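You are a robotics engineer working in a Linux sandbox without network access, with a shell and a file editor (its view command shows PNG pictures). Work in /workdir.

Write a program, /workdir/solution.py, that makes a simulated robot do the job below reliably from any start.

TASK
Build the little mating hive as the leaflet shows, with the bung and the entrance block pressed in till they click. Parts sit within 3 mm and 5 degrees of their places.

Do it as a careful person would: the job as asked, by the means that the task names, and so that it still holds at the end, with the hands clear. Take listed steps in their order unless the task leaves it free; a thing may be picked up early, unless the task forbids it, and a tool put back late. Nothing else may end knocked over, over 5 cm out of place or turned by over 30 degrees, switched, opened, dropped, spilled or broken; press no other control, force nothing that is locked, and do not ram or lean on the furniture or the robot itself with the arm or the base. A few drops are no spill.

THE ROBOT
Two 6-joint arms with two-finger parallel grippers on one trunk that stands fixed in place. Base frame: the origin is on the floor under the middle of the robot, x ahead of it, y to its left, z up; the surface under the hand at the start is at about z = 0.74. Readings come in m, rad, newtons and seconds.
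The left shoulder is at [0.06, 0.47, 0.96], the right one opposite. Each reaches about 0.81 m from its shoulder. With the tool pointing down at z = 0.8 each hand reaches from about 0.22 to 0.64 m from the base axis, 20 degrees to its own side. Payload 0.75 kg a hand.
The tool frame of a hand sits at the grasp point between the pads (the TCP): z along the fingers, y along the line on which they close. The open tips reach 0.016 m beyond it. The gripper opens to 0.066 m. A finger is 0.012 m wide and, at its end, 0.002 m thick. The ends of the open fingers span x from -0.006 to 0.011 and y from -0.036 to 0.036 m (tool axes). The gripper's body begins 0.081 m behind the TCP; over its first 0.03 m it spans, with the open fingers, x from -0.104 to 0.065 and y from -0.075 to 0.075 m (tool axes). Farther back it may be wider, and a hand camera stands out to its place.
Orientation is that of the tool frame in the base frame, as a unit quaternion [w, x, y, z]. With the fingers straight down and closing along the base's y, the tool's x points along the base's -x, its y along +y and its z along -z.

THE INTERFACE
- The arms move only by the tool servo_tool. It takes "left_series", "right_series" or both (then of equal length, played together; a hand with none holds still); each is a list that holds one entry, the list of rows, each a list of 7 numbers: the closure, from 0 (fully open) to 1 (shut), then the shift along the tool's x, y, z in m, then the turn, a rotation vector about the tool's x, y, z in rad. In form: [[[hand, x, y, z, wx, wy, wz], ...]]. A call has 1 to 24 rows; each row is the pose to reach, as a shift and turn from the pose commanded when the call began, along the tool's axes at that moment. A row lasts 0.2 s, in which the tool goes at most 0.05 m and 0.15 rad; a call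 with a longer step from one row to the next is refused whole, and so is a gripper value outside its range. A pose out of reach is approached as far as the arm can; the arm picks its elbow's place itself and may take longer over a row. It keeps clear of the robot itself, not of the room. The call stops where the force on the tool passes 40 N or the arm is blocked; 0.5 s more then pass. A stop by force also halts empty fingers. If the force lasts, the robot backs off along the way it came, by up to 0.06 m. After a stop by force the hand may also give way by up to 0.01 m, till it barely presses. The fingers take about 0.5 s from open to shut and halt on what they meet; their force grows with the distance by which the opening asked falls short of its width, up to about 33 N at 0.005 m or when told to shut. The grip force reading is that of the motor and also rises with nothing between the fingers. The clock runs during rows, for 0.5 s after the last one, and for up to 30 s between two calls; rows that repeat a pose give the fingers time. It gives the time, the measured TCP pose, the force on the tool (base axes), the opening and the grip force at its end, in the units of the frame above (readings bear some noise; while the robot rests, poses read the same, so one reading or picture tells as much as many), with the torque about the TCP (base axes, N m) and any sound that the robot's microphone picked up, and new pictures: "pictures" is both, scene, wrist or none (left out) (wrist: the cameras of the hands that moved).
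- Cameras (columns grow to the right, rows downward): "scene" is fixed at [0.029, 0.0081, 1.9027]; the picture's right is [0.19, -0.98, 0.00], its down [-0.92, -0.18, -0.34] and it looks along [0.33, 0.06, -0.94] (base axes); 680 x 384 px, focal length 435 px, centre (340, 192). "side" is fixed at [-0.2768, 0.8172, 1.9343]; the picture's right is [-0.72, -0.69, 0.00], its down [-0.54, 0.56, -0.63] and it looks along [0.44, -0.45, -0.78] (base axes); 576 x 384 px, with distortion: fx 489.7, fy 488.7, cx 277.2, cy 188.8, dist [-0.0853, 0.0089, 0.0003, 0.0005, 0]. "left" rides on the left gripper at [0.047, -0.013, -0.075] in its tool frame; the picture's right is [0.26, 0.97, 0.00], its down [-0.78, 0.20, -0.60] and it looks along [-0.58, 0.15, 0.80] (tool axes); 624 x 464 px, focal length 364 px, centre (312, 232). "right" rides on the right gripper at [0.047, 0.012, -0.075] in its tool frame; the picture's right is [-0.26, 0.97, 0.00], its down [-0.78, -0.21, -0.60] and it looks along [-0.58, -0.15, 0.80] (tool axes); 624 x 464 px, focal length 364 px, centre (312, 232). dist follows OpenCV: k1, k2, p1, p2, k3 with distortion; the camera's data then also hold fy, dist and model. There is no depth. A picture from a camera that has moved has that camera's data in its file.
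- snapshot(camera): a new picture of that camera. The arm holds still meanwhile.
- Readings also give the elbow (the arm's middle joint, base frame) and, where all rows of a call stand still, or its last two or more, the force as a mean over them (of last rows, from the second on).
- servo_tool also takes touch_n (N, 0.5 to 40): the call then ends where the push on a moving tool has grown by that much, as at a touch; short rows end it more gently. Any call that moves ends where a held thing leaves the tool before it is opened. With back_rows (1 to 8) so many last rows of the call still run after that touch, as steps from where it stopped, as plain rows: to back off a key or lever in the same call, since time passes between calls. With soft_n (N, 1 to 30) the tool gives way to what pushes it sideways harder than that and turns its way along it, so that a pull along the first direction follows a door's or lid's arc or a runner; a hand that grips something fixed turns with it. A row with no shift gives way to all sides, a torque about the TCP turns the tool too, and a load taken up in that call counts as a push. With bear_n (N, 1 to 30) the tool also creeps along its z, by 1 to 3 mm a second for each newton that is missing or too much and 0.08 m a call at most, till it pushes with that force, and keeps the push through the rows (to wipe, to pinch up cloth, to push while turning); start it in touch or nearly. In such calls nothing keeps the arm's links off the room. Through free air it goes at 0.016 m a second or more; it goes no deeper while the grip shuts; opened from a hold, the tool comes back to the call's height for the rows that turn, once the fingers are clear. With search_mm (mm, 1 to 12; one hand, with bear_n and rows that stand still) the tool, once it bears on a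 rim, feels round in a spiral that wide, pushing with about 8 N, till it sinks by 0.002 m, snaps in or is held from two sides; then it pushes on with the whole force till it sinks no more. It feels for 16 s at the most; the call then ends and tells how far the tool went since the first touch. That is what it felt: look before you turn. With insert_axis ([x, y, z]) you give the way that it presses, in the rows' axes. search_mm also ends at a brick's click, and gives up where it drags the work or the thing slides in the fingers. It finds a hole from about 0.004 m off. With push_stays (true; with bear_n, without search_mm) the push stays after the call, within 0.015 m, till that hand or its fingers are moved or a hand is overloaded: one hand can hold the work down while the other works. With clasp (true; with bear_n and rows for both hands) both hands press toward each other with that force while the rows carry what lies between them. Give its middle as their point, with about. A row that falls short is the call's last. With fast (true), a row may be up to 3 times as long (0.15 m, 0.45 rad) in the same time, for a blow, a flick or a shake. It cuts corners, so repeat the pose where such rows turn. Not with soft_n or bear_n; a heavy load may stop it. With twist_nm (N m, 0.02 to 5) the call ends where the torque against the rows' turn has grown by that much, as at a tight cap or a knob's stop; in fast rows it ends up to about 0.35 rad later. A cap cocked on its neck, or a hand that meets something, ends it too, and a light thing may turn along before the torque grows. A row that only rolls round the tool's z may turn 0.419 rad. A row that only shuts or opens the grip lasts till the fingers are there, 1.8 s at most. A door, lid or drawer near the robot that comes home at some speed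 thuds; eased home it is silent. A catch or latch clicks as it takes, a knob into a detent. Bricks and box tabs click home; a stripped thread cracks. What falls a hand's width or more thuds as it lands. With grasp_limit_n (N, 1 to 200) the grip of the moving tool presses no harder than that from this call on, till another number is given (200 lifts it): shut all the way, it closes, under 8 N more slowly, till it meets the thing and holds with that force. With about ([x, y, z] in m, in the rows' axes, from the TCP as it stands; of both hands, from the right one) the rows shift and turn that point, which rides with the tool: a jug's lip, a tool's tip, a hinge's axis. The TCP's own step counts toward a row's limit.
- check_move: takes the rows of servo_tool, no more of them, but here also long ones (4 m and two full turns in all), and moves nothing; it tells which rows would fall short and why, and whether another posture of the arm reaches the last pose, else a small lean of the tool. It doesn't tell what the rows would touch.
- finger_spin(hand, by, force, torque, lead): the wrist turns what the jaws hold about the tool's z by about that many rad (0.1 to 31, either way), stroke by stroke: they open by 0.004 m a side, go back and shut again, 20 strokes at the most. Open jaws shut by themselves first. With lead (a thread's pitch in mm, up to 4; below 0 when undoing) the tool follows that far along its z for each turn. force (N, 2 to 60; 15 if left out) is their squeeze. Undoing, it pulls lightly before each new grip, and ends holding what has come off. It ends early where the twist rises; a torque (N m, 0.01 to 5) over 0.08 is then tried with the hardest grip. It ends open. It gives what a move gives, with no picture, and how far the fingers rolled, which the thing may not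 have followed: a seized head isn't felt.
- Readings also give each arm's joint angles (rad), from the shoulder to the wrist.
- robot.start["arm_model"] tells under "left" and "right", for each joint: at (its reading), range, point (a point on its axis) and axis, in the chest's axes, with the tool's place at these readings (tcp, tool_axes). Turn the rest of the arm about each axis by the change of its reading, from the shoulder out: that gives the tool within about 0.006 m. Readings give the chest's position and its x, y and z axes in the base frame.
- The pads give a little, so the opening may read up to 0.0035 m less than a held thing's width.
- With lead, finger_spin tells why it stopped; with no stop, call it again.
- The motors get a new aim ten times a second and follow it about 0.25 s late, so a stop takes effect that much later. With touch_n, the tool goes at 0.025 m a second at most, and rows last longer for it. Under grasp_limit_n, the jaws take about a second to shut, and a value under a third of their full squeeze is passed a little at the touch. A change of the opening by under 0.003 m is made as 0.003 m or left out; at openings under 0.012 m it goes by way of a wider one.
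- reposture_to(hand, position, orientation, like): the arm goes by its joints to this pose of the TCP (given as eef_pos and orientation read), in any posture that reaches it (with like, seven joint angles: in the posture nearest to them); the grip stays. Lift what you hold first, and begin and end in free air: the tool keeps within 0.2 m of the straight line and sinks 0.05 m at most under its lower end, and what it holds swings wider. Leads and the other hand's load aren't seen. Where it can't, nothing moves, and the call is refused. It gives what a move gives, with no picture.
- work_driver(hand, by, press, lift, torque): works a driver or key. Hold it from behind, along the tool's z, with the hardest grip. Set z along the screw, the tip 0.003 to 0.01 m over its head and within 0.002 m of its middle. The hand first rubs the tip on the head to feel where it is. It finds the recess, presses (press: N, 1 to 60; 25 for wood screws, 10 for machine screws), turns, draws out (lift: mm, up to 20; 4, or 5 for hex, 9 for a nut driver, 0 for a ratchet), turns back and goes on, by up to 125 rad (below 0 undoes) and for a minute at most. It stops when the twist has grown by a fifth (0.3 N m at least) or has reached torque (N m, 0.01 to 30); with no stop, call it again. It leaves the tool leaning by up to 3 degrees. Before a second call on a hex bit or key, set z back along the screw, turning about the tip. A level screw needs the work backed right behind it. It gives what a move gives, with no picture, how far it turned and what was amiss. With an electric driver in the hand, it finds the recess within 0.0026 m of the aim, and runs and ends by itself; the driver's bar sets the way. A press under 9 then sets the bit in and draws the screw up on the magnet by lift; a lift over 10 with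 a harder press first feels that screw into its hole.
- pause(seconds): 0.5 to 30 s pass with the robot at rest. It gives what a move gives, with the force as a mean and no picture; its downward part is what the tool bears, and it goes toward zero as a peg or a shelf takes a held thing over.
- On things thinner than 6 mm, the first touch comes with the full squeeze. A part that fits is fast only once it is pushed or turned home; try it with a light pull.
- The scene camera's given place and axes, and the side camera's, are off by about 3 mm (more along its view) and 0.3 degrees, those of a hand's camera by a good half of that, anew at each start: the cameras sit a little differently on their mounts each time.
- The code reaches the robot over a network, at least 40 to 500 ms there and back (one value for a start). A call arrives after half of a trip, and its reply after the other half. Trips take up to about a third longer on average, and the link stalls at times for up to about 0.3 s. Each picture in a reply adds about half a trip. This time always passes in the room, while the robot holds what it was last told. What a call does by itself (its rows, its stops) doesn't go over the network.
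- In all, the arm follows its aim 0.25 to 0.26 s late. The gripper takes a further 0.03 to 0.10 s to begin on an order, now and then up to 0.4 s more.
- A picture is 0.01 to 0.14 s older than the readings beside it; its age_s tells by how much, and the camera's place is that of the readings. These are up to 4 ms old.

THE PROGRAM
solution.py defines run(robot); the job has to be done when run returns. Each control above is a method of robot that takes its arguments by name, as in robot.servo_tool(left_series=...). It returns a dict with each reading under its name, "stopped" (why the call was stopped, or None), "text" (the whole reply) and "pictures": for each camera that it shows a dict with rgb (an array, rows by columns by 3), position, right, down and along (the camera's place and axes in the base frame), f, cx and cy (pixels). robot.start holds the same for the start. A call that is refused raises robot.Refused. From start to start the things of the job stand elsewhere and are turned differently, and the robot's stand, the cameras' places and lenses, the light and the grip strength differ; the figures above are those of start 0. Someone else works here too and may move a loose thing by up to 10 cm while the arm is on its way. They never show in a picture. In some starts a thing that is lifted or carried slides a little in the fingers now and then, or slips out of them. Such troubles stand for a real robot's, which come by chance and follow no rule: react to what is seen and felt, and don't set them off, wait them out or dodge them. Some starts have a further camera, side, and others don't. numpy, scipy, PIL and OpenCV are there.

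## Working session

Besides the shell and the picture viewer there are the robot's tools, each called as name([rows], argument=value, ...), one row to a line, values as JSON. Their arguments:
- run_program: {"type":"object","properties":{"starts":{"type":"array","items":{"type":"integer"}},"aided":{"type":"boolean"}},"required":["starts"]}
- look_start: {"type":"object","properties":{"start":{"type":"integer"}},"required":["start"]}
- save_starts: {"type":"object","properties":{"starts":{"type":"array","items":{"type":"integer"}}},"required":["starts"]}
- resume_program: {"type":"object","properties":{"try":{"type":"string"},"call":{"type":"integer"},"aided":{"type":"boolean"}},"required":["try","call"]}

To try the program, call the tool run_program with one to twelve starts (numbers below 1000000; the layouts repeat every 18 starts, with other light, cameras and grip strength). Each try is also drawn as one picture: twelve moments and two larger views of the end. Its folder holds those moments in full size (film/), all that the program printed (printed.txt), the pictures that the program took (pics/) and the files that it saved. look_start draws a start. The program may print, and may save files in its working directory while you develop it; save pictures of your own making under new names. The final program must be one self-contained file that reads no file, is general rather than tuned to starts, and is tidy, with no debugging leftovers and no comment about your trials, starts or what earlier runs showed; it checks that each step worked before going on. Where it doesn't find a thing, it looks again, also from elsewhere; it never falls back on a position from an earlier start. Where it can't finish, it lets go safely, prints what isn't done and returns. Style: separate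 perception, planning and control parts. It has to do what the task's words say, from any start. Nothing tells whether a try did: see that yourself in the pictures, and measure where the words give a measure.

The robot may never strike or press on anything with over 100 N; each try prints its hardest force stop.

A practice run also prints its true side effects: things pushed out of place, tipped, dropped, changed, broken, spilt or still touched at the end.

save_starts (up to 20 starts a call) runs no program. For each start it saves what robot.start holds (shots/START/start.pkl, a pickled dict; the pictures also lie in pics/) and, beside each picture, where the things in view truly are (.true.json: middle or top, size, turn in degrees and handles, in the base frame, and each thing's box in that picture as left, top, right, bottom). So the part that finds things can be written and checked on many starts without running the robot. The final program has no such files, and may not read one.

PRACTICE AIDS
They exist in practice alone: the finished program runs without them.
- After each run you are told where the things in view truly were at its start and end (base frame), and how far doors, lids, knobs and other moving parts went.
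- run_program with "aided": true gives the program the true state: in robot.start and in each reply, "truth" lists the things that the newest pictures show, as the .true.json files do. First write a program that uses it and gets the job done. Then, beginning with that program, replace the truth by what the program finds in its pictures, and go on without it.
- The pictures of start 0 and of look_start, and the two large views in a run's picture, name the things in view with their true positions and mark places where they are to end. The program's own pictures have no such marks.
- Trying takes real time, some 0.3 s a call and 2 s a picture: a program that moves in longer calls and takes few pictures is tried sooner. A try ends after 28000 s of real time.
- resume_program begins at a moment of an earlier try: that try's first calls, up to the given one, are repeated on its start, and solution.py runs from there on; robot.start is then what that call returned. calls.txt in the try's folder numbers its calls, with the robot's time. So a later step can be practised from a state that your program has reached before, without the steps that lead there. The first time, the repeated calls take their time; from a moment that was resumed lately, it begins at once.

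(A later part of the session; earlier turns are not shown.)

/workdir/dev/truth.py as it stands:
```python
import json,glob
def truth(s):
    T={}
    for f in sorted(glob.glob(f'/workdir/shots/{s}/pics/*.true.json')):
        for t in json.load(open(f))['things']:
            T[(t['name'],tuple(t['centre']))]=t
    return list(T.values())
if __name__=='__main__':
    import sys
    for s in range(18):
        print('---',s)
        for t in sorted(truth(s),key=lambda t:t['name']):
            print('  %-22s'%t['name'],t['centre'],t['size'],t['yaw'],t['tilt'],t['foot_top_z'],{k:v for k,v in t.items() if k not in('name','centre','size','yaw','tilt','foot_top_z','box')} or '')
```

View /workdir/view/scenes0.png

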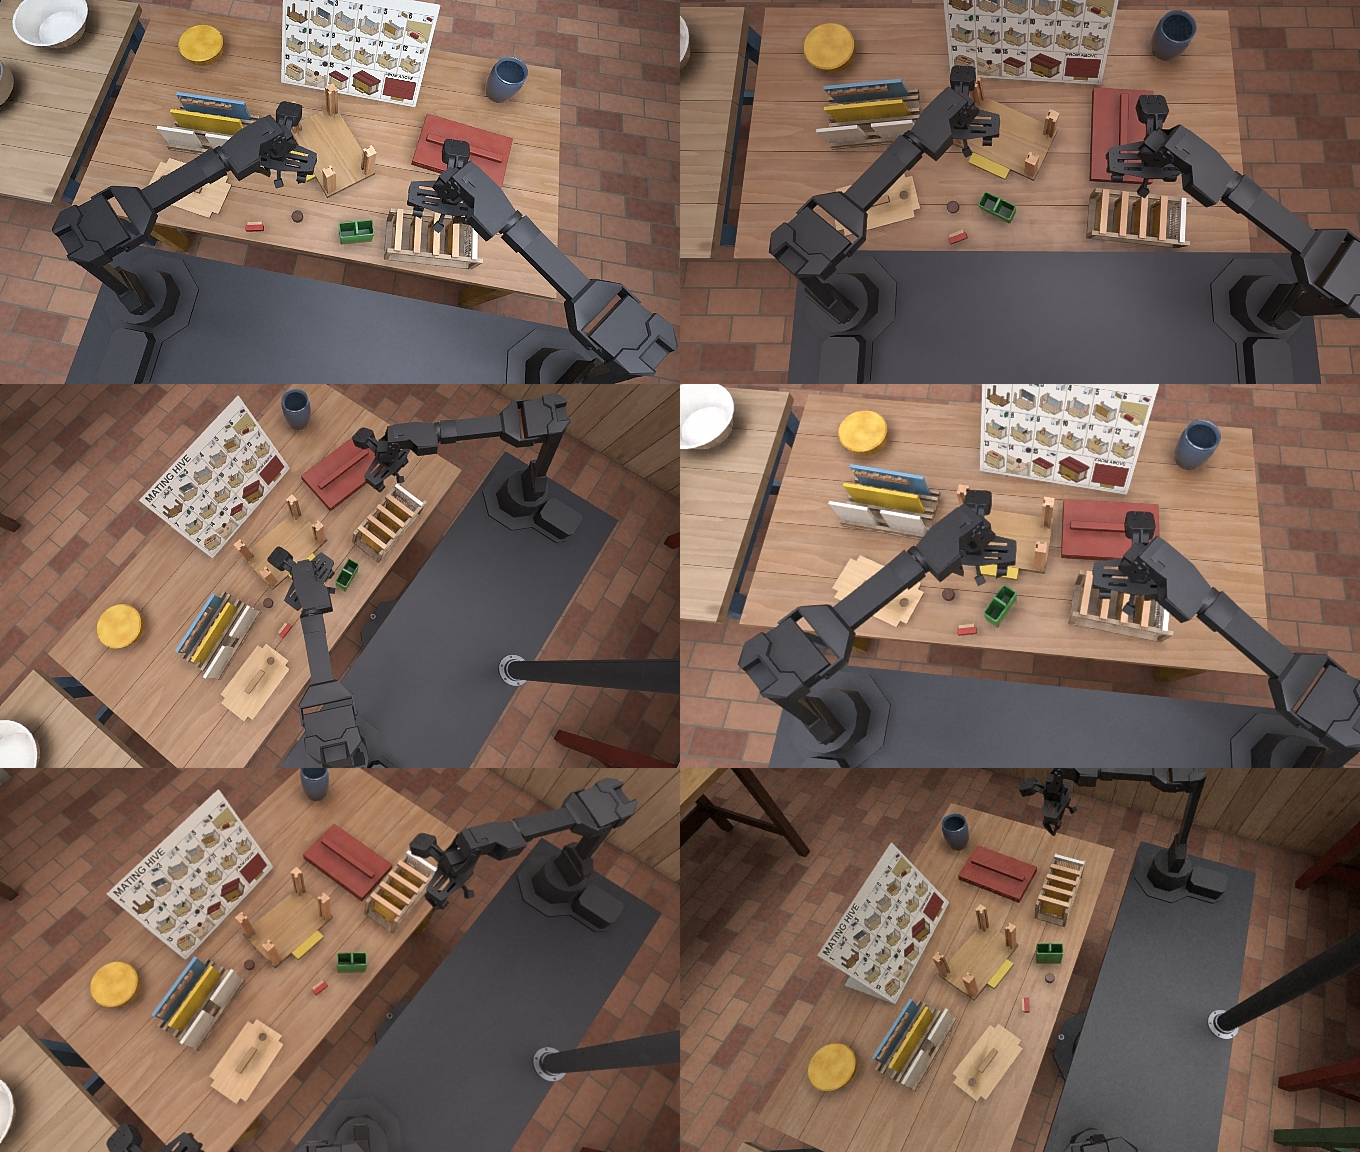

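View /workdir/view/scenes1.png

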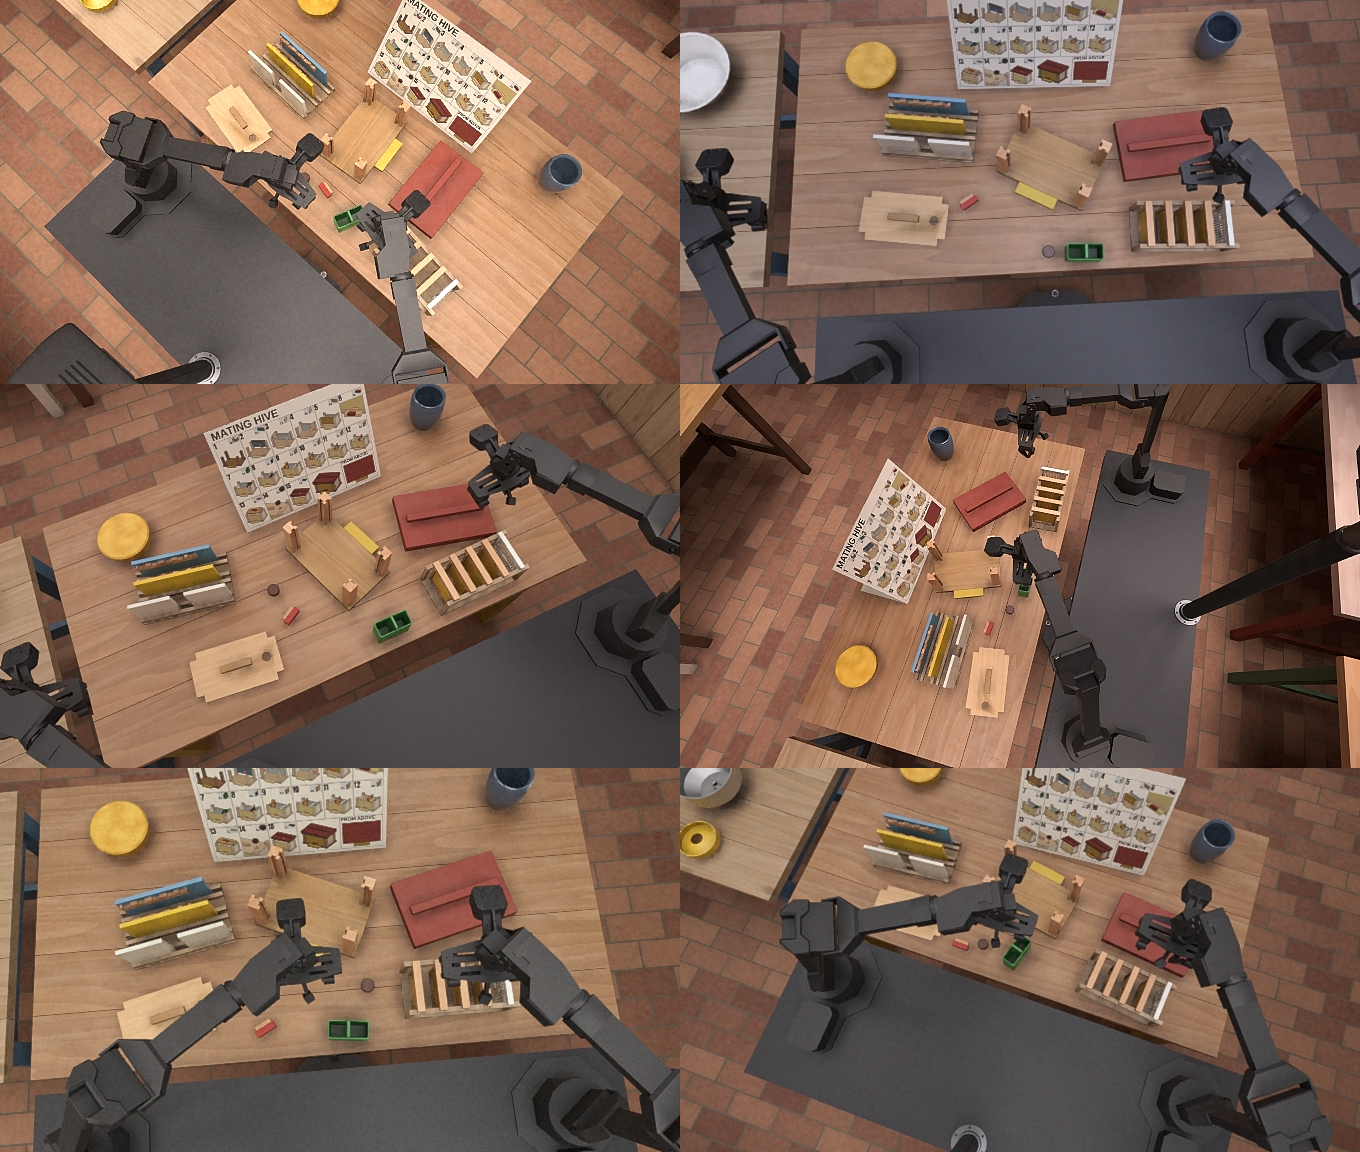

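View /workdir/view/scenes2.png

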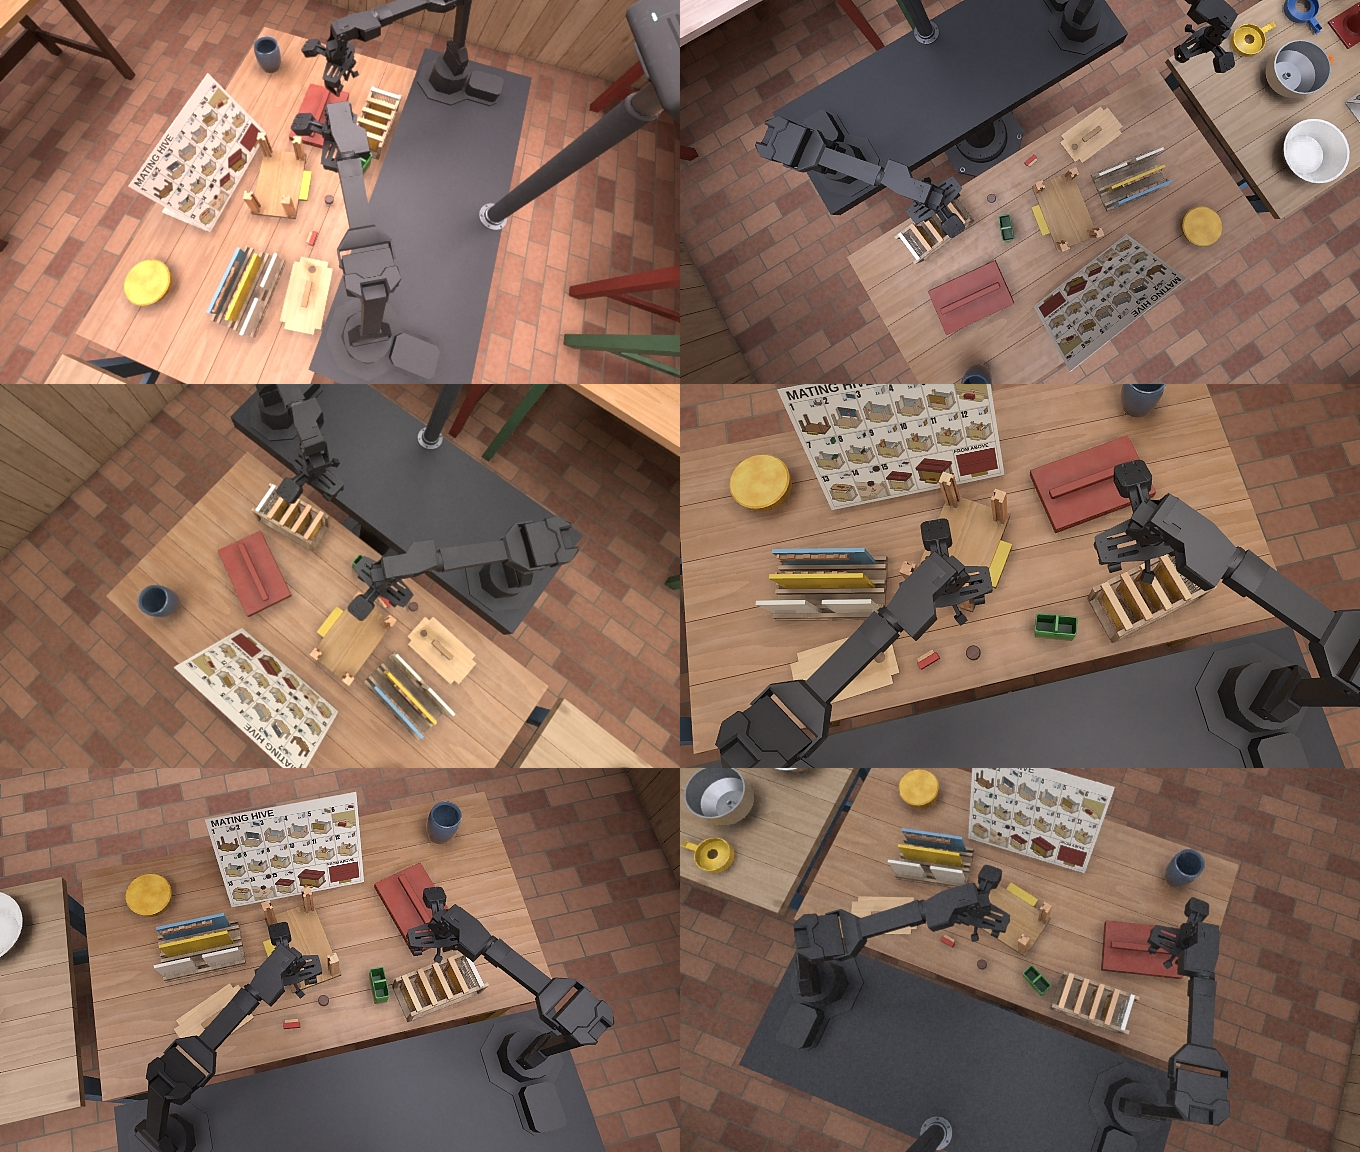

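```bash
cd /workdir; cat > /tmp/a.py <<'E'
import sys; sys.path.insert(0,'dev')
from truth import truth
import pickle, numpy as np
names=['hive floor','blue back wall','comb holder','crown board','red hive roof','green feeder','feed hole bung','red entrance block']
print('   ',' | '.join('%-16s'%n[:16] for n in names))
for s in range(18):
    T={t['name']:t for t in truth(s)}
    print('%2d '%s,' | '.join('%.2f %5.2f %4d '%(T[n]['centre'][0],T[n]['centre'][1],T[n]['yaw']) if n in T else ' '*16 for n in names), T['hive floor']['foot_top_z'][0])
for s in range(18):
    S=pickle.load(open(f'shots/{s}/start.pkl','rb'))
    p=S['pictures']
    print(s,S['left_eef_pos'],S['right_eef_pos'],S['left_orientation'],p['scene']['position'],p['scene']['f'],p['scene']['rgb'].shape[:2],'dist' in p['scene'],p['left']['f'],p['left']['rgb'].shape[:2],'dist' in p['left'],'side' in p, S['arm_model']['left']['point'][1], S['chest position'])
E
python3 /tmp/a.py
```

```text
    hive floor       | blue back wall   | comb holder      | crown board      | red hive roof    | green feeder     | feed hole bung   | red entrance blo
 0  0.56  0.15 -141  | 0.61  0.49  -89  | 0.34 -0.17  -86  | 0.38  0.51   82  | 0.63 -0.24  -98  | 0.33  0.02   17  | 0.35  0.19  -40  | 0.30  0.30  -77  0.74
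 1  0.48  0.13 -115  | 0.59  0.48  -84  | 0.26 -0.22  -96  | 0.31  0.46  -74  | 0.49 -0.19  177  | 0.29  0.14  -26  | 0.30  0.26   28  | 0.22  0.24  -69  0.74
 2  0.57  0.09 -100  | 0.62  0.45  -83  | 0.35 -0.18  -94  | 0.39  0.49  -89  | 0.59 -0.25   76  | 0.36  0.05    7  | 0.51  0.27  -98  | 0.42  0.31  -90  0.74
 3  0.54  0.17  -94  | 0.67  0.49  -95  | 0.39 -0.14  -96  | 0.38  0.48 -109  | 0.60 -0.11   92  | 0.36  0.16   62  | 0.39  0.30   75  | 0.30  0.24  -78  0.74
 4  0.61  0.13  -96  | 0.71  0.49  -80  | 0.41 -0.18  -88  | 0.44  0.52  -82  | 0.63 -0.17 -180  | 0.39  0.10  132  | 0.63  0.30  168  | 0.42  0.22 -101  0.74
 5  0.56  0.03 -105  | 0.69  0.35  -96  | 0.40 -0.32  -88  | 0.41  0.33   74  | 0.65 -0.34   -4  | 0.35 -0.07  -70  | 0.32  0.01   77  | 0.37  0.12  -66  0.74
 6  0.58  0.11    5  | 0.63  0.43  -93  | 0.37 -0.25  -97  | 0.36  0.46 -102  | 0.60 -0.14    2  | 0.35 -0.01   65  | 0.36  0.18  124  | 0.38  0.10 -102  0.74
 7  0.53  0.04 -118  | 0.70  0.34  -98  | 0.35 -0.27  -93  | 0.42  0.42  -98  | 0.57 -0.27  -85  | 0.30 -0.03   -3  | 0.31  0.06 -109  | 0.45  0.26  -58  0.74
 8  0.55  0.04   20  | 0.69  0.45 -100  | 0.35 -0.24  -89  | 0.39  0.41  -97  | 0.54 -0.27   76  | 0.31  0.01  180  | 0.53  0.25 -107  | 0.45  0.23  -60  0.74
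 9  0.58  0.04 -159  | 0.62  0.33  -88  | 0.35 -0.34  -88  | 0.39  0.39  100  | 0.59 -0.29   48  | 0.36  0.03    5  | 0.39  0.13 -163  | 0.44  0.21  -92  0.74
10  0.53  0.01 -114  | 0.59  0.34  -79  | 0.33 -0.30  -90  | 0.33  0.35  -76  | 0.55 -0.32  104  | 0.26 -0.05   -6  | 0.36 -0.10   42  | 0.28  0.14  -62  0.74
11  0.50  0.07   80  | 0.55  0.46  -85  | 0.30 -0.26  -96  | 0.32  0.40  -87  | 0.49 -0.30   84  | 0.30  0.06   73  | 0.30  0.16   16  | 0.28  0.22  -91  0.74
12  0.49  0.10  -76  | 0.49  0.47  -89  | 0.26 -0.23  -91  | 0.27  0.42  -80  | 0.47 -0.21  -86  | 0.25 -0.05  -12  | 0.31  0.10  -97  | 0.32  0.25  -88  0.74
13  0.58  0.07  -11  | 0.67  0.33 -100  | 0.40 -0.34  -84  | 0.40  0.32  -86  | 0.67 -0.36   82  | 0.53 -0.13   68  | 0.41 -0.12  103  | 0.37  0.08  -81  0.74
14  0.50  0.21    2  | 0.58  0.47  -97  | 0.32 -0.20  -81  | 0.34  0.48  -94  | 0.54 -0.17 -114  | 0.29  0.12  178  | 0.29  0.32  -15  | 0.34  0.23 -104  0.74
15  0.51  0.02  -33  | 0.55  0.33 -102  | 0.32 -0.35  -77  | 0.32  0.33  -85  | 0.61 -0.31  -82  | 0.29 -0.13  -19  | 0.28  0.05  174  | 0.29  0.15  -71  0.74
16  0.52  0.05 -172  | 0.64  0.33  -90  | 0.31 -0.32  -81  | 0.37  0.33  -66  | 0.57 -0.33   14  | 0.35 -0.15  -92  | 0.35  0.01 -104  | 0.30  0.11  -98  0.74
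17  0.48  0.05   77  | 0.61  0.36  -78  | 0.29 -0.30  -89  | 0.33  0.44  -70  | 0.52 -0.40  104  | 0.30 -0.11  -26  | 0.29  0.07  150  | 0.33  0.21  -99  0.74
0 [0.3671, 0.2006, 1.0042] [0.325, -0.14, 1.0398] [-0.004, 0.0, 1.0, 0.004] [0.029  0.0081 1.9027] 435.2 (384, 680) False 363.7 (464, 624) False True [0.06, 0.47, 0.0] [-0.0, -0.0001, 0.9601]
1 [0.4091, 0.1976, 0.9744] [0.3207, -0.1512, 1.0537] [-0.004, 0.001, 1.0, 0.004] [0.1126 0.0831 1.9089] 447.3 (384, 680) False 363.7 (464, 624) False True [0.06, 0.47, 0.0] [0.0, 0.0001, 0.9601]
2 [0.3811, 0.1715, 0.9739] [0.4097, -0.2029, 0.9749] [-0.005, 0.001, 1.0, 0.005] [0.2115 0.283  1.9337] 365.6 (384, 680) False 363.7 (464, 624) False True [0.06, 0.47, 0.0] [-0.0, 0.0001, 0.9598]
3 [0.3739, 0.1867, 1.0034] [0.3409, -0.0948, 1.035] [-0.005, 0.0, 1.0, 0.003] [0.0973 0.078  1.8318] 438.1 (384, 680) False 363.7 (464, 624) False True [0.06, 0.47, 0.0] [0.0, 0.0001, 0.96]
4 [0.3239, 0.7203, 1.0366] [0.2751, -0.0923, 1.0714] [-0.013, 0.0, 1.0, -0.012] [0.1732 0.4121 1.9214] 396.7 (384, 680) False 363.7 (464, 624) False True [0.06, 0.47, 0.0] [0.0, 0.0001, 0.9599]
5 [0.3751, 0.6509, 1.0237] [0.4535, -0.3747, 1.0374] [-0.017, 0.0, 1.0, -0.009] [0.2464 0.4945 1.936 ] 381.5 (384, 680) False 363.7 (464, 624) False True [0.06, 0.47, 0.0] [-0.0, -0.0, 0.9599]
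6 [0.266, 0.1173, 1.0883] [0.3277, -0.1343, 1.0581] [-0.003, 0.0, 1.0, 0.005] [ 0.1263 -0.1787  2.2415] 510.1 (384, 680) False 363.7 (464, 624) False True [0.06, 0.47, 0.0] [-0.0001, 0.0, 0.96]
7 [0.3674, 0.6649, 1.037] [0.4128, -0.2656, 1.003] [-0.016, 0.0, 1.0, -0.009] [0.1911 0.1391 1.962 ] 475.7 (384, 680) False 363.7 (464, 624) False True [0.06, 0.47, 0.0] [-0.0, 0.0001, 0.96]
8 [0.355, 0.6833, 1.0367] [0.4436, -0.2883, 1.001] [-0.016, 0.0, 1.0, -0.011] [0.0937 0.2479 1.9421] 472.3 (384, 680) False 363.7 (464, 624) False True [0.06, 0.47, 0.0] [-0.0, 0.0002, 0.9599]
9 [0.3488, 0.0599, 1.0131] [0.4532, -0.3853, 1.0086] [-0.004, 0.001, 1.0, 0.006] [0.28   0.3736 1.8975] 318.5 (384, 680) False 363.7 (464, 624) False True [0.06, 0.47, 0.0] [-0.0, 0.0001, 0.9599]
10 [0.3523, 0.0327, 0.9717] [0.3191, -0.2708, 1.0659] [-0.004, 0.001, 1.0, 0.008] [ 0.1787 -0.0254  1.9266] 516.2 (384, 680) False 363.7 (464, 624) False True [0.06, 0.47, 0.0] [-0.0, 0.0, 0.9599]
11 [0.276, 0.0901, 1.0788] [0.3346, -0.2521, 1.0836] [-0.003, 0.001, 1.0, 0.006] [ 0.0371 -0.0482  1.9043] 405.8 (384, 680) False 363.7 (464, 624) False True [0.06, 0.47, 0.0] [0.0, -0.0002, 0.96]
12 [0.2724, 0.0998, 1.0871] [0.3764, -0.1811, 1.0036] [-0.003, 0.0, 1.0, 0.005] [0.1378 0.4826 1.8517] 339.5 (384, 680) False 363.7 (464, 624) False True [0.06, 0.47, 0.0] [0.0001, 0.0002, 0.96]
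13 [0.3711, 0.6548, 0.9601] [0.3733, -0.2401, 1.021] [-0.016, 0.0, 1.0, -0.01] [ 0.5565 -0.0838  2.0294] 354.6 (384, 680) False 363.7 (464, 624) False True [0.06, 0.47, 0.0] [-0.0001, 0.0, 0.9599]
14 [0.3669, 0.2014, 1.0278] [0.273, -0.0973, 1.0646] [-0.004, 0.001, 1.0, 0.004] [0.56   0.2221 1.9257] 347.9 (384, 680) False 363.7 (464, 624) False True [0.06, 0.47, 0.0] [0.0002, -0.0, 0.96]
15 [0.3488, 0.0603, 0.9731] [0.3282, -0.2592, 1.0891] [-0.003, 0.002, 1.0, 0.006] [ 0.1121 -0.0083  1.9158] 527.5 (384, 680) False 363.7 (464, 624) False True [0.06, 0.47, 0.0] [-0.0002, 0.0, 0.9599]
16 [0.3453, 0.0779, 1.0102] [0.3614, -0.2805, 1.0056] [-0.003, 0.001, 1.0, 0.005] [0.0067 0.0416 2.2551] 527.5 (384, 680) False 363.7 (464, 624) False True [0.06, 0.47, 0.0] [-0.0001, 0.0, 0.96]
17 [0.3472, 0.0702, 1.0237] [0.4485, -0.3993, 1.0044] [-0.004, 0.0, 1.0, 0.006] [ 0.127  -0.1187  1.9769] 384.5 (384, 680) False 363.7 (464, 624) False True [0.06, 0.47, 0.0] [0.0001, -0.0, 0.96]
```

look_start(start=7)

```text
time: 0.0
left_eef_pos: [0.3674, 0.6649, 1.037]
left_orientation: [-0.016, 0.0, 1.0, -0.009]
left_ft_force: [0.0, 0.0, 0.3]
left_wrist_torque: [-0.03, 0.05, 0.0]
left_width: 0.0661
left_finger_force: 0.1
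left_joint angles: [-0.564, 0.04, 0.0, 1.599, -0.002, 1.538, -0.564]
left_elbow: [0.1209, 0.5079, 1.257]
right_eef_pos: [0.4128, -0.2656, 1.003]
right_orientation: [-0.005, -0.001, 1.0, -0.002]
right_ft_force: [0.4, 0.6, -0.8]
right_wrist_torque: [0.02, -0.01, 0.0]
right_width: 0.0661
right_finger_force: 0.2
right_joint angles: [0.524, 0.183, 0.0, 1.525, 0.003, 1.445, 0.522]
right_elbow: [0.1581, -0.413, 1.2441]
chest position: [-0.0, 0.0001, 0.96]
chest axes: [[1.0, -0.0002, 0.0], [0.0002, 1.0, 0.0], [0.0, 0.0, 1.0]]
pictures: runs/002_start7/pics/000_scene.png, runs/002_start7/pics/000_right.png, runs/002_start7/pics/000_left.png, runs/002_start7/pics/000_side.png
```

View /workdir/runs/002_start7/pics/000_scene.png

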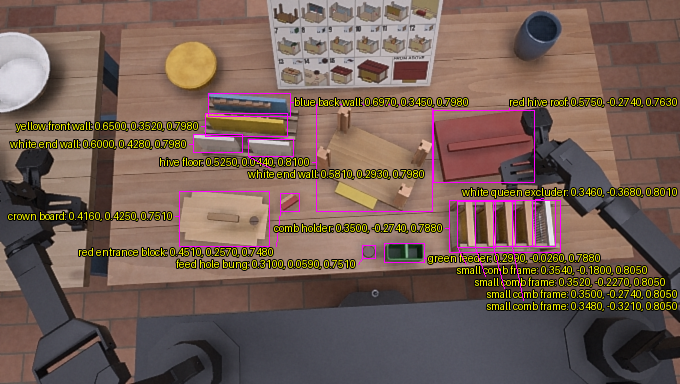

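```bash
cd /workdir; python3 -c "
from PIL import Image
im=Image.new('RGB',(624*3,464*2))
for i,(s,c) in enumerate([(10,'left'),(15,'left'),(9,'left'),(11,'left'),(2,'right'),(7,'right')]):
    im.paste(Image.open(f'shots/{s}/pics/000_{c}.png').rotate(180),((i%3)*624,(i//3)*464))
im.save('view/w.png')
"
```

```text
(no output)
```

View /workdir/view/w.png

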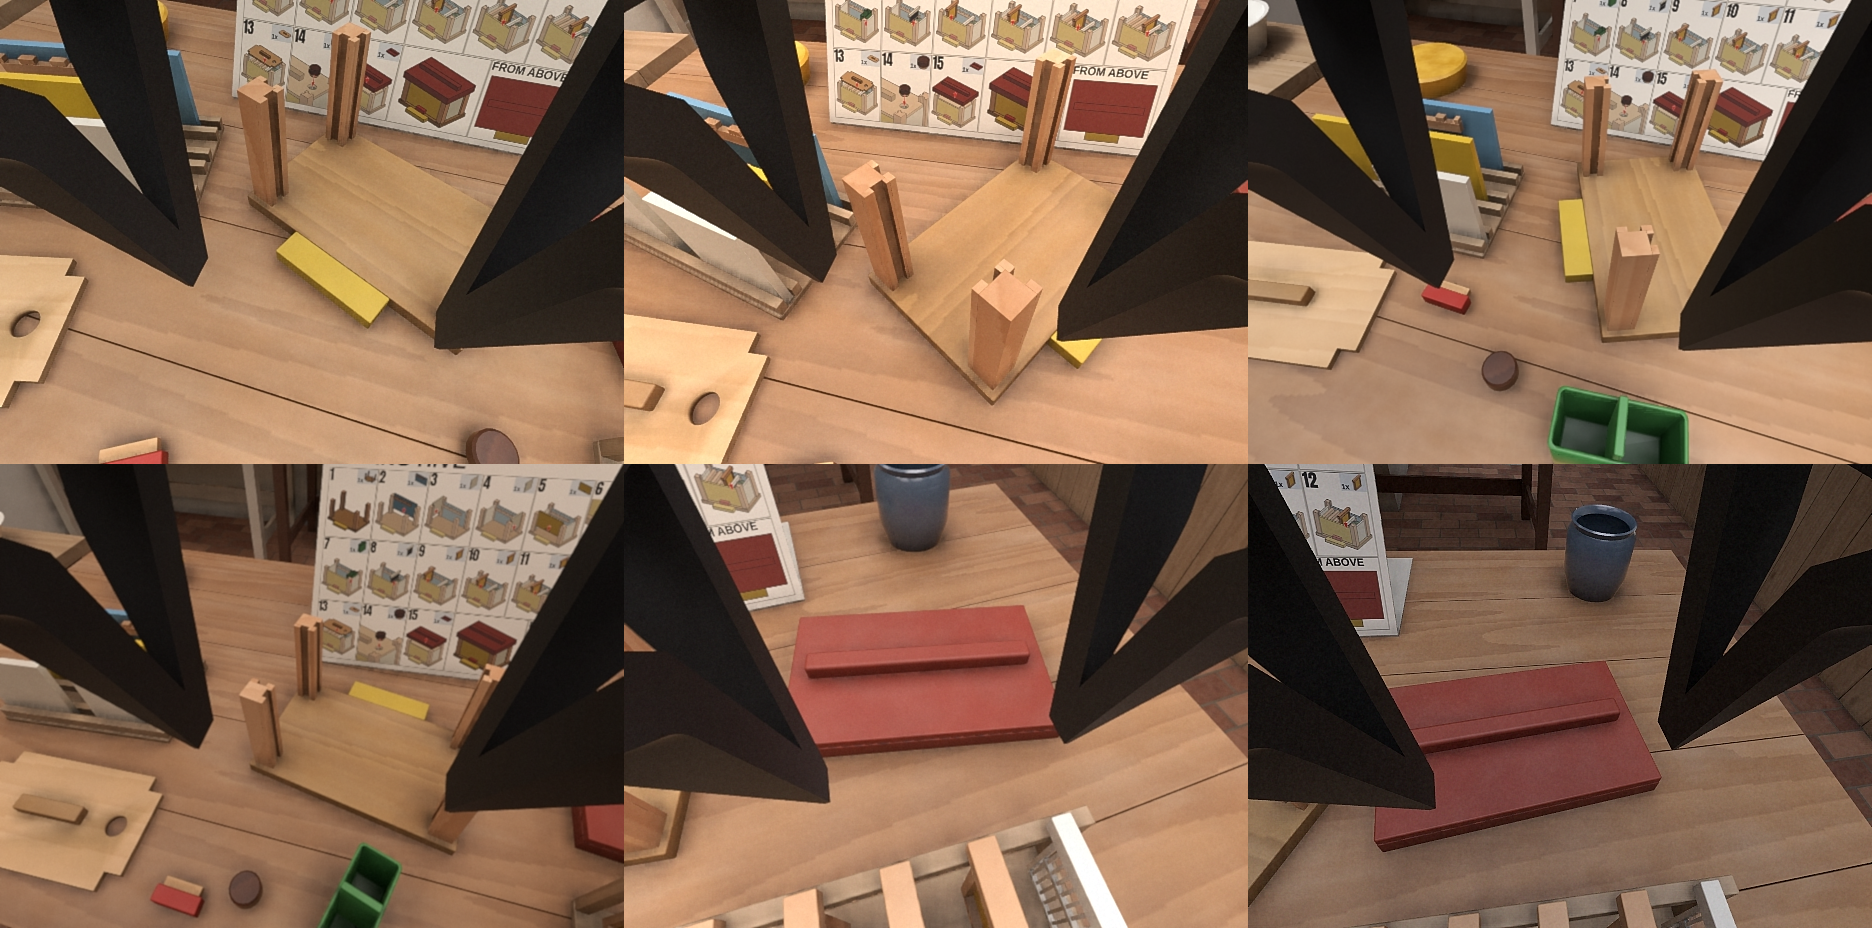

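```bash
cd /workdir; cat > dev/kin.py <<'E'
import numpy as np
from scipy.spatial.transform import Rotation as Rot
def rv(v): return Rot.from_rotvec(v).as_matrix()
def pose(R,p):
    T=np.eye(4);T[:3,:3]=R;T[:3,3]=p;return T
class Kin:
    def __init__(s,start,hand):
        m=start['arm_model'][hand]
        s.use=[0,1,3,4,5,6]
        s.at=np.array(m['at'])[s.use];s.ax=np.array(m['axis'])[s.use];s.ax/=np.linalg.norm(s.ax,axis=1)[:,None]
        s.pt=np.array(m['point'])[s.use]+start['chest position'];s.rng=np.array(m['range'])[s.use]
        R=Rot.from_matrix(np.array(m['tool_axes']).T).as_matrix()
        s.T0=pose(R,np.array(m['tcp'])+start['chest position'])
    def fk(s,q,jac=False):
        T=np.eye(4);A=[];P=[]
        for a,p,d in zip(s.ax,s.pt,np.asarray(q)-s.at):
            A.append(T[:3,:3]@a);P.append(T[:3,:3]@p+T[:3,3])
            R=rv(a*d);T=T@pose(R,p-R@p)
        T=T@s.T0
        if jac:
            A=np.array(A);P=np.array(P)
            return T,np.vstack([np.cross(A,T[:3,3]-P).T,A.T]),A,P
        return T
    def ik(s,T,q):
        q=np.array(q,float)
        for i in range(60):
            F,J,_,_=s.fk(q,True)
            e=np.r_[T[:3,3]-F[:3,3],Rot.from_matrix(T[:3,:3]@F[:3,:3].T).as_rotvec()]
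            if np.abs(e).max()<1e-5: return q,True
            d=np.linalg.solve(J.T@J+1e-4*np.eye(6),J.T@e);d*=min(1,0.3/np.abs(d).max())
            q=np.clip(q+d,s.rng[:,0],s.rng[:,1])
        return q,False
E
cat > /tmp/a.py <<'E'
import sys; sys.path.insert(0,'dev')
from kin import *
import pickle
np.set_printoptions(precision=4,suppress=True,linewidth=150)
S=pickle.load(open('shots/7/start.pkl','rb'))
for h in ('left','right'):
    k=Kin(S,h)
    T,J,A,P=k.fk(np.zeros(6),True);print(T,A,P,sep='\n')
def ray(p,u,v):
    x=np.array([(u-p['cx'])/p['f'],(v-p['cy'])/p.get('fy',p['f']),1])
    d=x[0]*p['right']+x[1]*p['down']+p['along'];return p['position'],d/np.linalg.norm(d)
p=S['pictures']['scene']
for uv in [(275,88),(432,86)]:
    o,d=ray(p,*uv);print(o+d*(0.745-o[2])/d[2])
from PIL import Image
Image.open('shots/7/pics/000_side.png').resize((1152,768),Image.LANCZOS).save('view/w.png')
print({k:v for k,v in S['pictures']['side'].items() if k!='rgb'})
for s in range(0,18,3):
  S=pickle.load(open(f'shots/{s}/start.pkl','rb'))
  for h in ('left','right'):
    p=S['pictures'][h];q=S[h+'_orientation'];R=Rot.from_quat(q[1:]+q[:1]).as_matrix()
    k=Kin(S,h);T=k.fk(k.at)
    print(h,R.T@(p['position']-S[h+'_eef_pos']),T[:3,:3].T@p['right'],T[:3,:3].T@p['along'],T[:3,:3].T@(p['position']-T[:3,3]))
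E
python3 /tmp/a.py
```

```text
[[ 1.      0.0009 -0.0007  0.1196]
 [-0.0009  1.     -0.0001  0.47  ]
 [ 0.0007  0.0001  1.      1.7596]
 [ 0.      0.      0.      1.    ]]
[[ 0.      0.     -1.    ]
 [ 0.      1.      0.    ]
 [ 0.      1.      0.    ]
 [-0.0001 -0.     -1.    ]
 [ 0.0001  1.      0.0001]
 [-0.0001  0.0001 -1.    ]]
[[0.06   0.4701 0.9119]
 [0.06   0.4701 0.96  ]
 [0.1196 0.4701 1.26  ]
 [0.1196 0.4701 1.4599]
 [0.1196 0.4701 1.5599]
 [0.1196 0.4701 1.6647]]
[[ 1.     -0.0008 -0.0007  0.1195]
 [ 0.0008  1.     -0.     -0.4699]
 [ 0.0007  0.      1.      1.7597]
 [ 0.      0.      0.      1.    ]]
[[ 0.      0.      1.    ]
 [-0.      1.      0.    ]
 [-0.      1.      0.    ]
 [ 0.0001  0.      1.    ]
 [-0.      1.     -0.    ]
 [ 0.0001 -0.      1.    ]]
[[ 0.06   -0.4699  0.912 ]
 [ 0.06   -0.4699  0.96  ]
 [ 0.1196 -0.4699  1.26  ]
 [ 0.1196 -0.4699  1.46  ]
 [ 0.1196 -0.4699  1.56  ]
 [ 0.1196 -0.4699  1.6647]]
[0.768  0.2916 0.745 ]
[ 0.7536 -0.1417  0.745 ]
{'position': array([0.2042, 0.8876, 1.6319]), 'right': array([-0.963 , -0.2693,  0.    ]), 'down': array([-0.1913,  0.6842, -0.7038]), 'along': array([ 0.1895, -0.6778, -0.7104]), 'f': 369.3, 'cx': 277.2, 'cy': 188.8, 'fy': 368.6, 'dist': array([-0.0853,  0.0089,  0.0003,  0.0005,  0.    ]), 'model': 'radial', 'age_s': 0.117}
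left [ 0.0463 -0.0128 -0.0752] [ 0.2564  0.9665 -0.0007] [-0.5764  0.1535  0.8026] [ 0.0464 -0.0128 -0.0752]
right [ 0.0472  0.0127 -0.0756] [-0.2552  0.9669 -0.0004] [-0.5765 -0.152   0.8028] [ 0.0475  0.0128 -0.0755]
left [ 0.0462 -0.0125 -0.0755] [ 0.2554  0.9669 -0.001 ] [-0.5761  0.1531  0.8029] [ 0.0461 -0.0124 -0.0755]
right [ 0.0473  0.0124 -0.0761] [-0.2562  0.9666 -0.0006] [-0.5758 -0.1521  0.8033] [ 0.0475  0.0121 -0.0761]
left [ 0.0464 -0.0122 -0.0753] [ 0.256   0.9667 -0.0013] [-0.5769  0.1538  0.8023] [ 0.0461 -0.0123 -0.0754]
right [ 0.0471  0.0124 -0.0758] [-0.2564  0.9667 -0.0014] [-0.5768 -0.1519  0.8027] [ 0.0472  0.0123 -0.0757]
left [ 0.047  -0.0115 -0.0755] [ 0.2571  0.9664 -0.0014] [-0.577   0.1545  0.802 ] [ 0.0471 -0.0116 -0.0756]
right [ 0.0473  0.0119 -0.0761] [-0.255   0.967  -0.0016] [-0.5778 -0.151   0.8021] [ 0.0472  0.012  -0.0761]
left [ 0.0468 -0.0134 -0.0756] [0.2565 0.9666 0.0001] [-0.576   0.1528  0.8031] [ 0.0467 -0.0134 -0.0755]
right [ 0.0471  0.0129 -0.0759] [-0.2554  0.9668  0.0007] [-0.5762 -0.1528  0.8029] [ 0.0474  0.0125 -0.0759]
left [ 0.0469 -0.0133 -0.0755] [0.256  0.9667 0.0015] [-0.5774  0.1516  0.8023] [ 0.0468 -0.0134 -0.0754]
right [ 0.0472  0.0129 -0.0758] [-0.2562  0.9666  0.0012] [-0.5774 -0.154   0.8018] [ 0.0469  0.0129 -0.076 ]
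```

View /workdir/view/w.png

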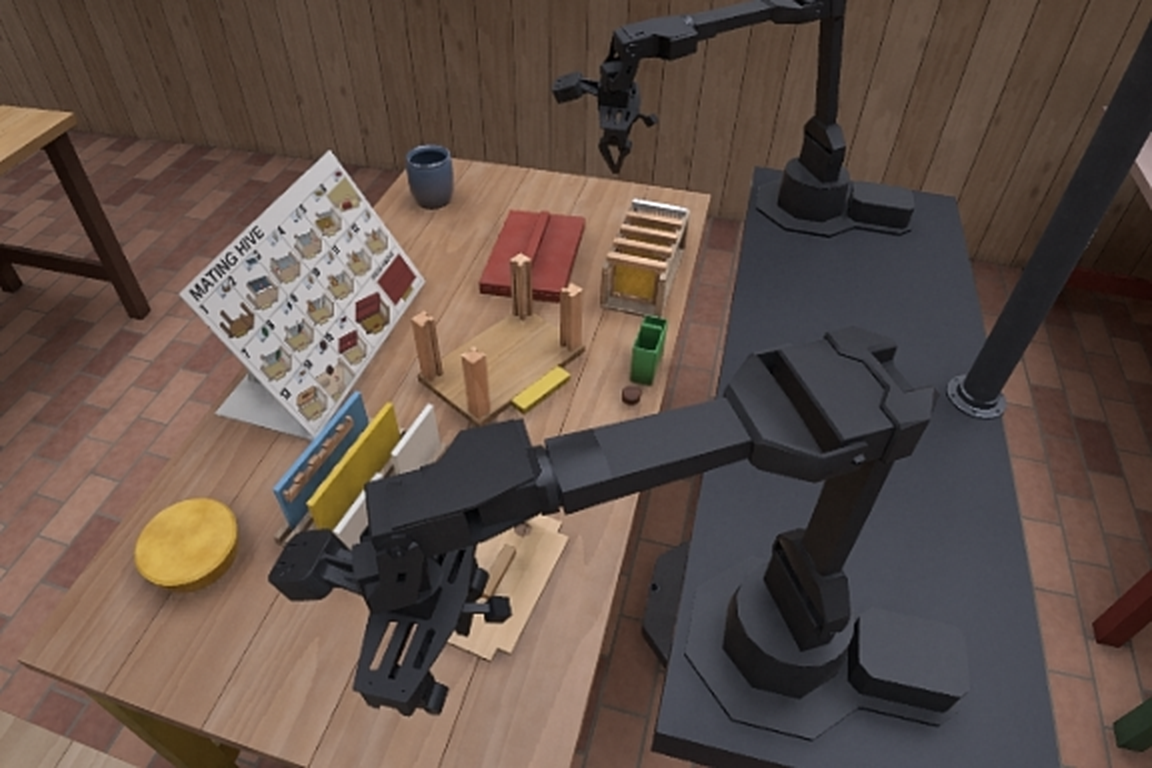

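```bash
cd /workdir; python3 -c "
from PIL import Image
im=Image.new('RGB',(1360,768*2))
im.paste(Image.open('shots/12/pics/000_scene.png').resize((1360,768),Image.LANCZOS),(0,0))
im.paste(Image.open('shots/12/pics/000_side.png').resize((1152,768),Image.LANCZOS),(0,768))
im.save('view/w.png')"; cat shots/12/pics/000_side.json;  python3 dev/truth.py | grep -A16 -- '--- 12'
```

```text
{"position": [-0.1657, -0.4002, 1.6386], "right": [0.7352, -0.6778, 0.0], "down": [-0.5421, -0.588, -0.6003], "along": [0.4069, 0.4414, -0.7998], "f": 390.5, "cx": 277.2, "cy": 188.8, "fy": 389.7, "dist": [-0.0853, 0.0089, 0.0003, 0.0005, 0], "model": "radial", "age_s": 0.03}--- 12
  blue back wall         [0.491, 0.47, 0.798] [0.196, 0.017, 0.1] -89.0 0 [0.748, 0.848] 
  comb holder            [0.257, -0.233, 0.788] [0.236, 0.116, 0.096] -91.0 0 [0.74, 0.836] 
  crown board            [0.265, 0.419, 0.751] [0.222, 0.128, 0.022] -80.0 0 [0.74, 0.762] 
  feed hole bung         [0.313, 0.1, 0.751] [0.032, 0.031, 0.022] -97.0 0 [0.74, 0.761] 
  green feeder           [0.25, -0.048, 0.788] [0.04, 0.088, 0.096] -12.0 0 [0.74, 0.836] 
  hive floor             [0.487, 0.097, 0.81] [0.25, 0.186, 0.14] -76.0 0 [0.74, 0.88] 
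  red entrance block     [0.319, 0.246, 0.748] [0.048, 0.016, 0.025] -88.0 90 [0.74, 0.756] 
  red hive roof          [0.471, -0.211, 0.763] [0.257, 0.163, 0.046] -86.0 0 [0.74, 0.786] 
  small comb frame       [0.259, -0.139, 0.805] [0.016, 0.108, 0.09] -91.0 0 [0.76, 0.85] 
  small comb frame       [0.258, -0.186, 0.805] [0.016, 0.108, 0.09] -91.0 0 [0.76, 0.85] 
  small comb frame       [0.257, -0.233, 0.805] [0.016, 0.108, 0.09] -91.0 0 [0.76, 0.85] 
  small comb frame       [0.256, -0.28, 0.805] [0.016, 0.108, 0.09] -91.0 0 [0.76, 0.85] 
  white end wall         [0.382, 0.536, 0.798] [0.102, 0.009, 0.1] -89.0 0 [0.748, 0.848] 
  white end wall         [0.384, 0.4, 0.798] [0.102, 0.009, 0.1] -89.0 0 [0.748, 0.848] 
  white queen excluder   [0.255, -0.327, 0.801] [0.012, 0.108, 0.097] -91.0 0 [0.753, 0.85] 
  yellow front wall      [0.443, 0.469, 0.798] [0.196, 0.1, 0.017] -89.0 90 [0.748, 0.848] 
```

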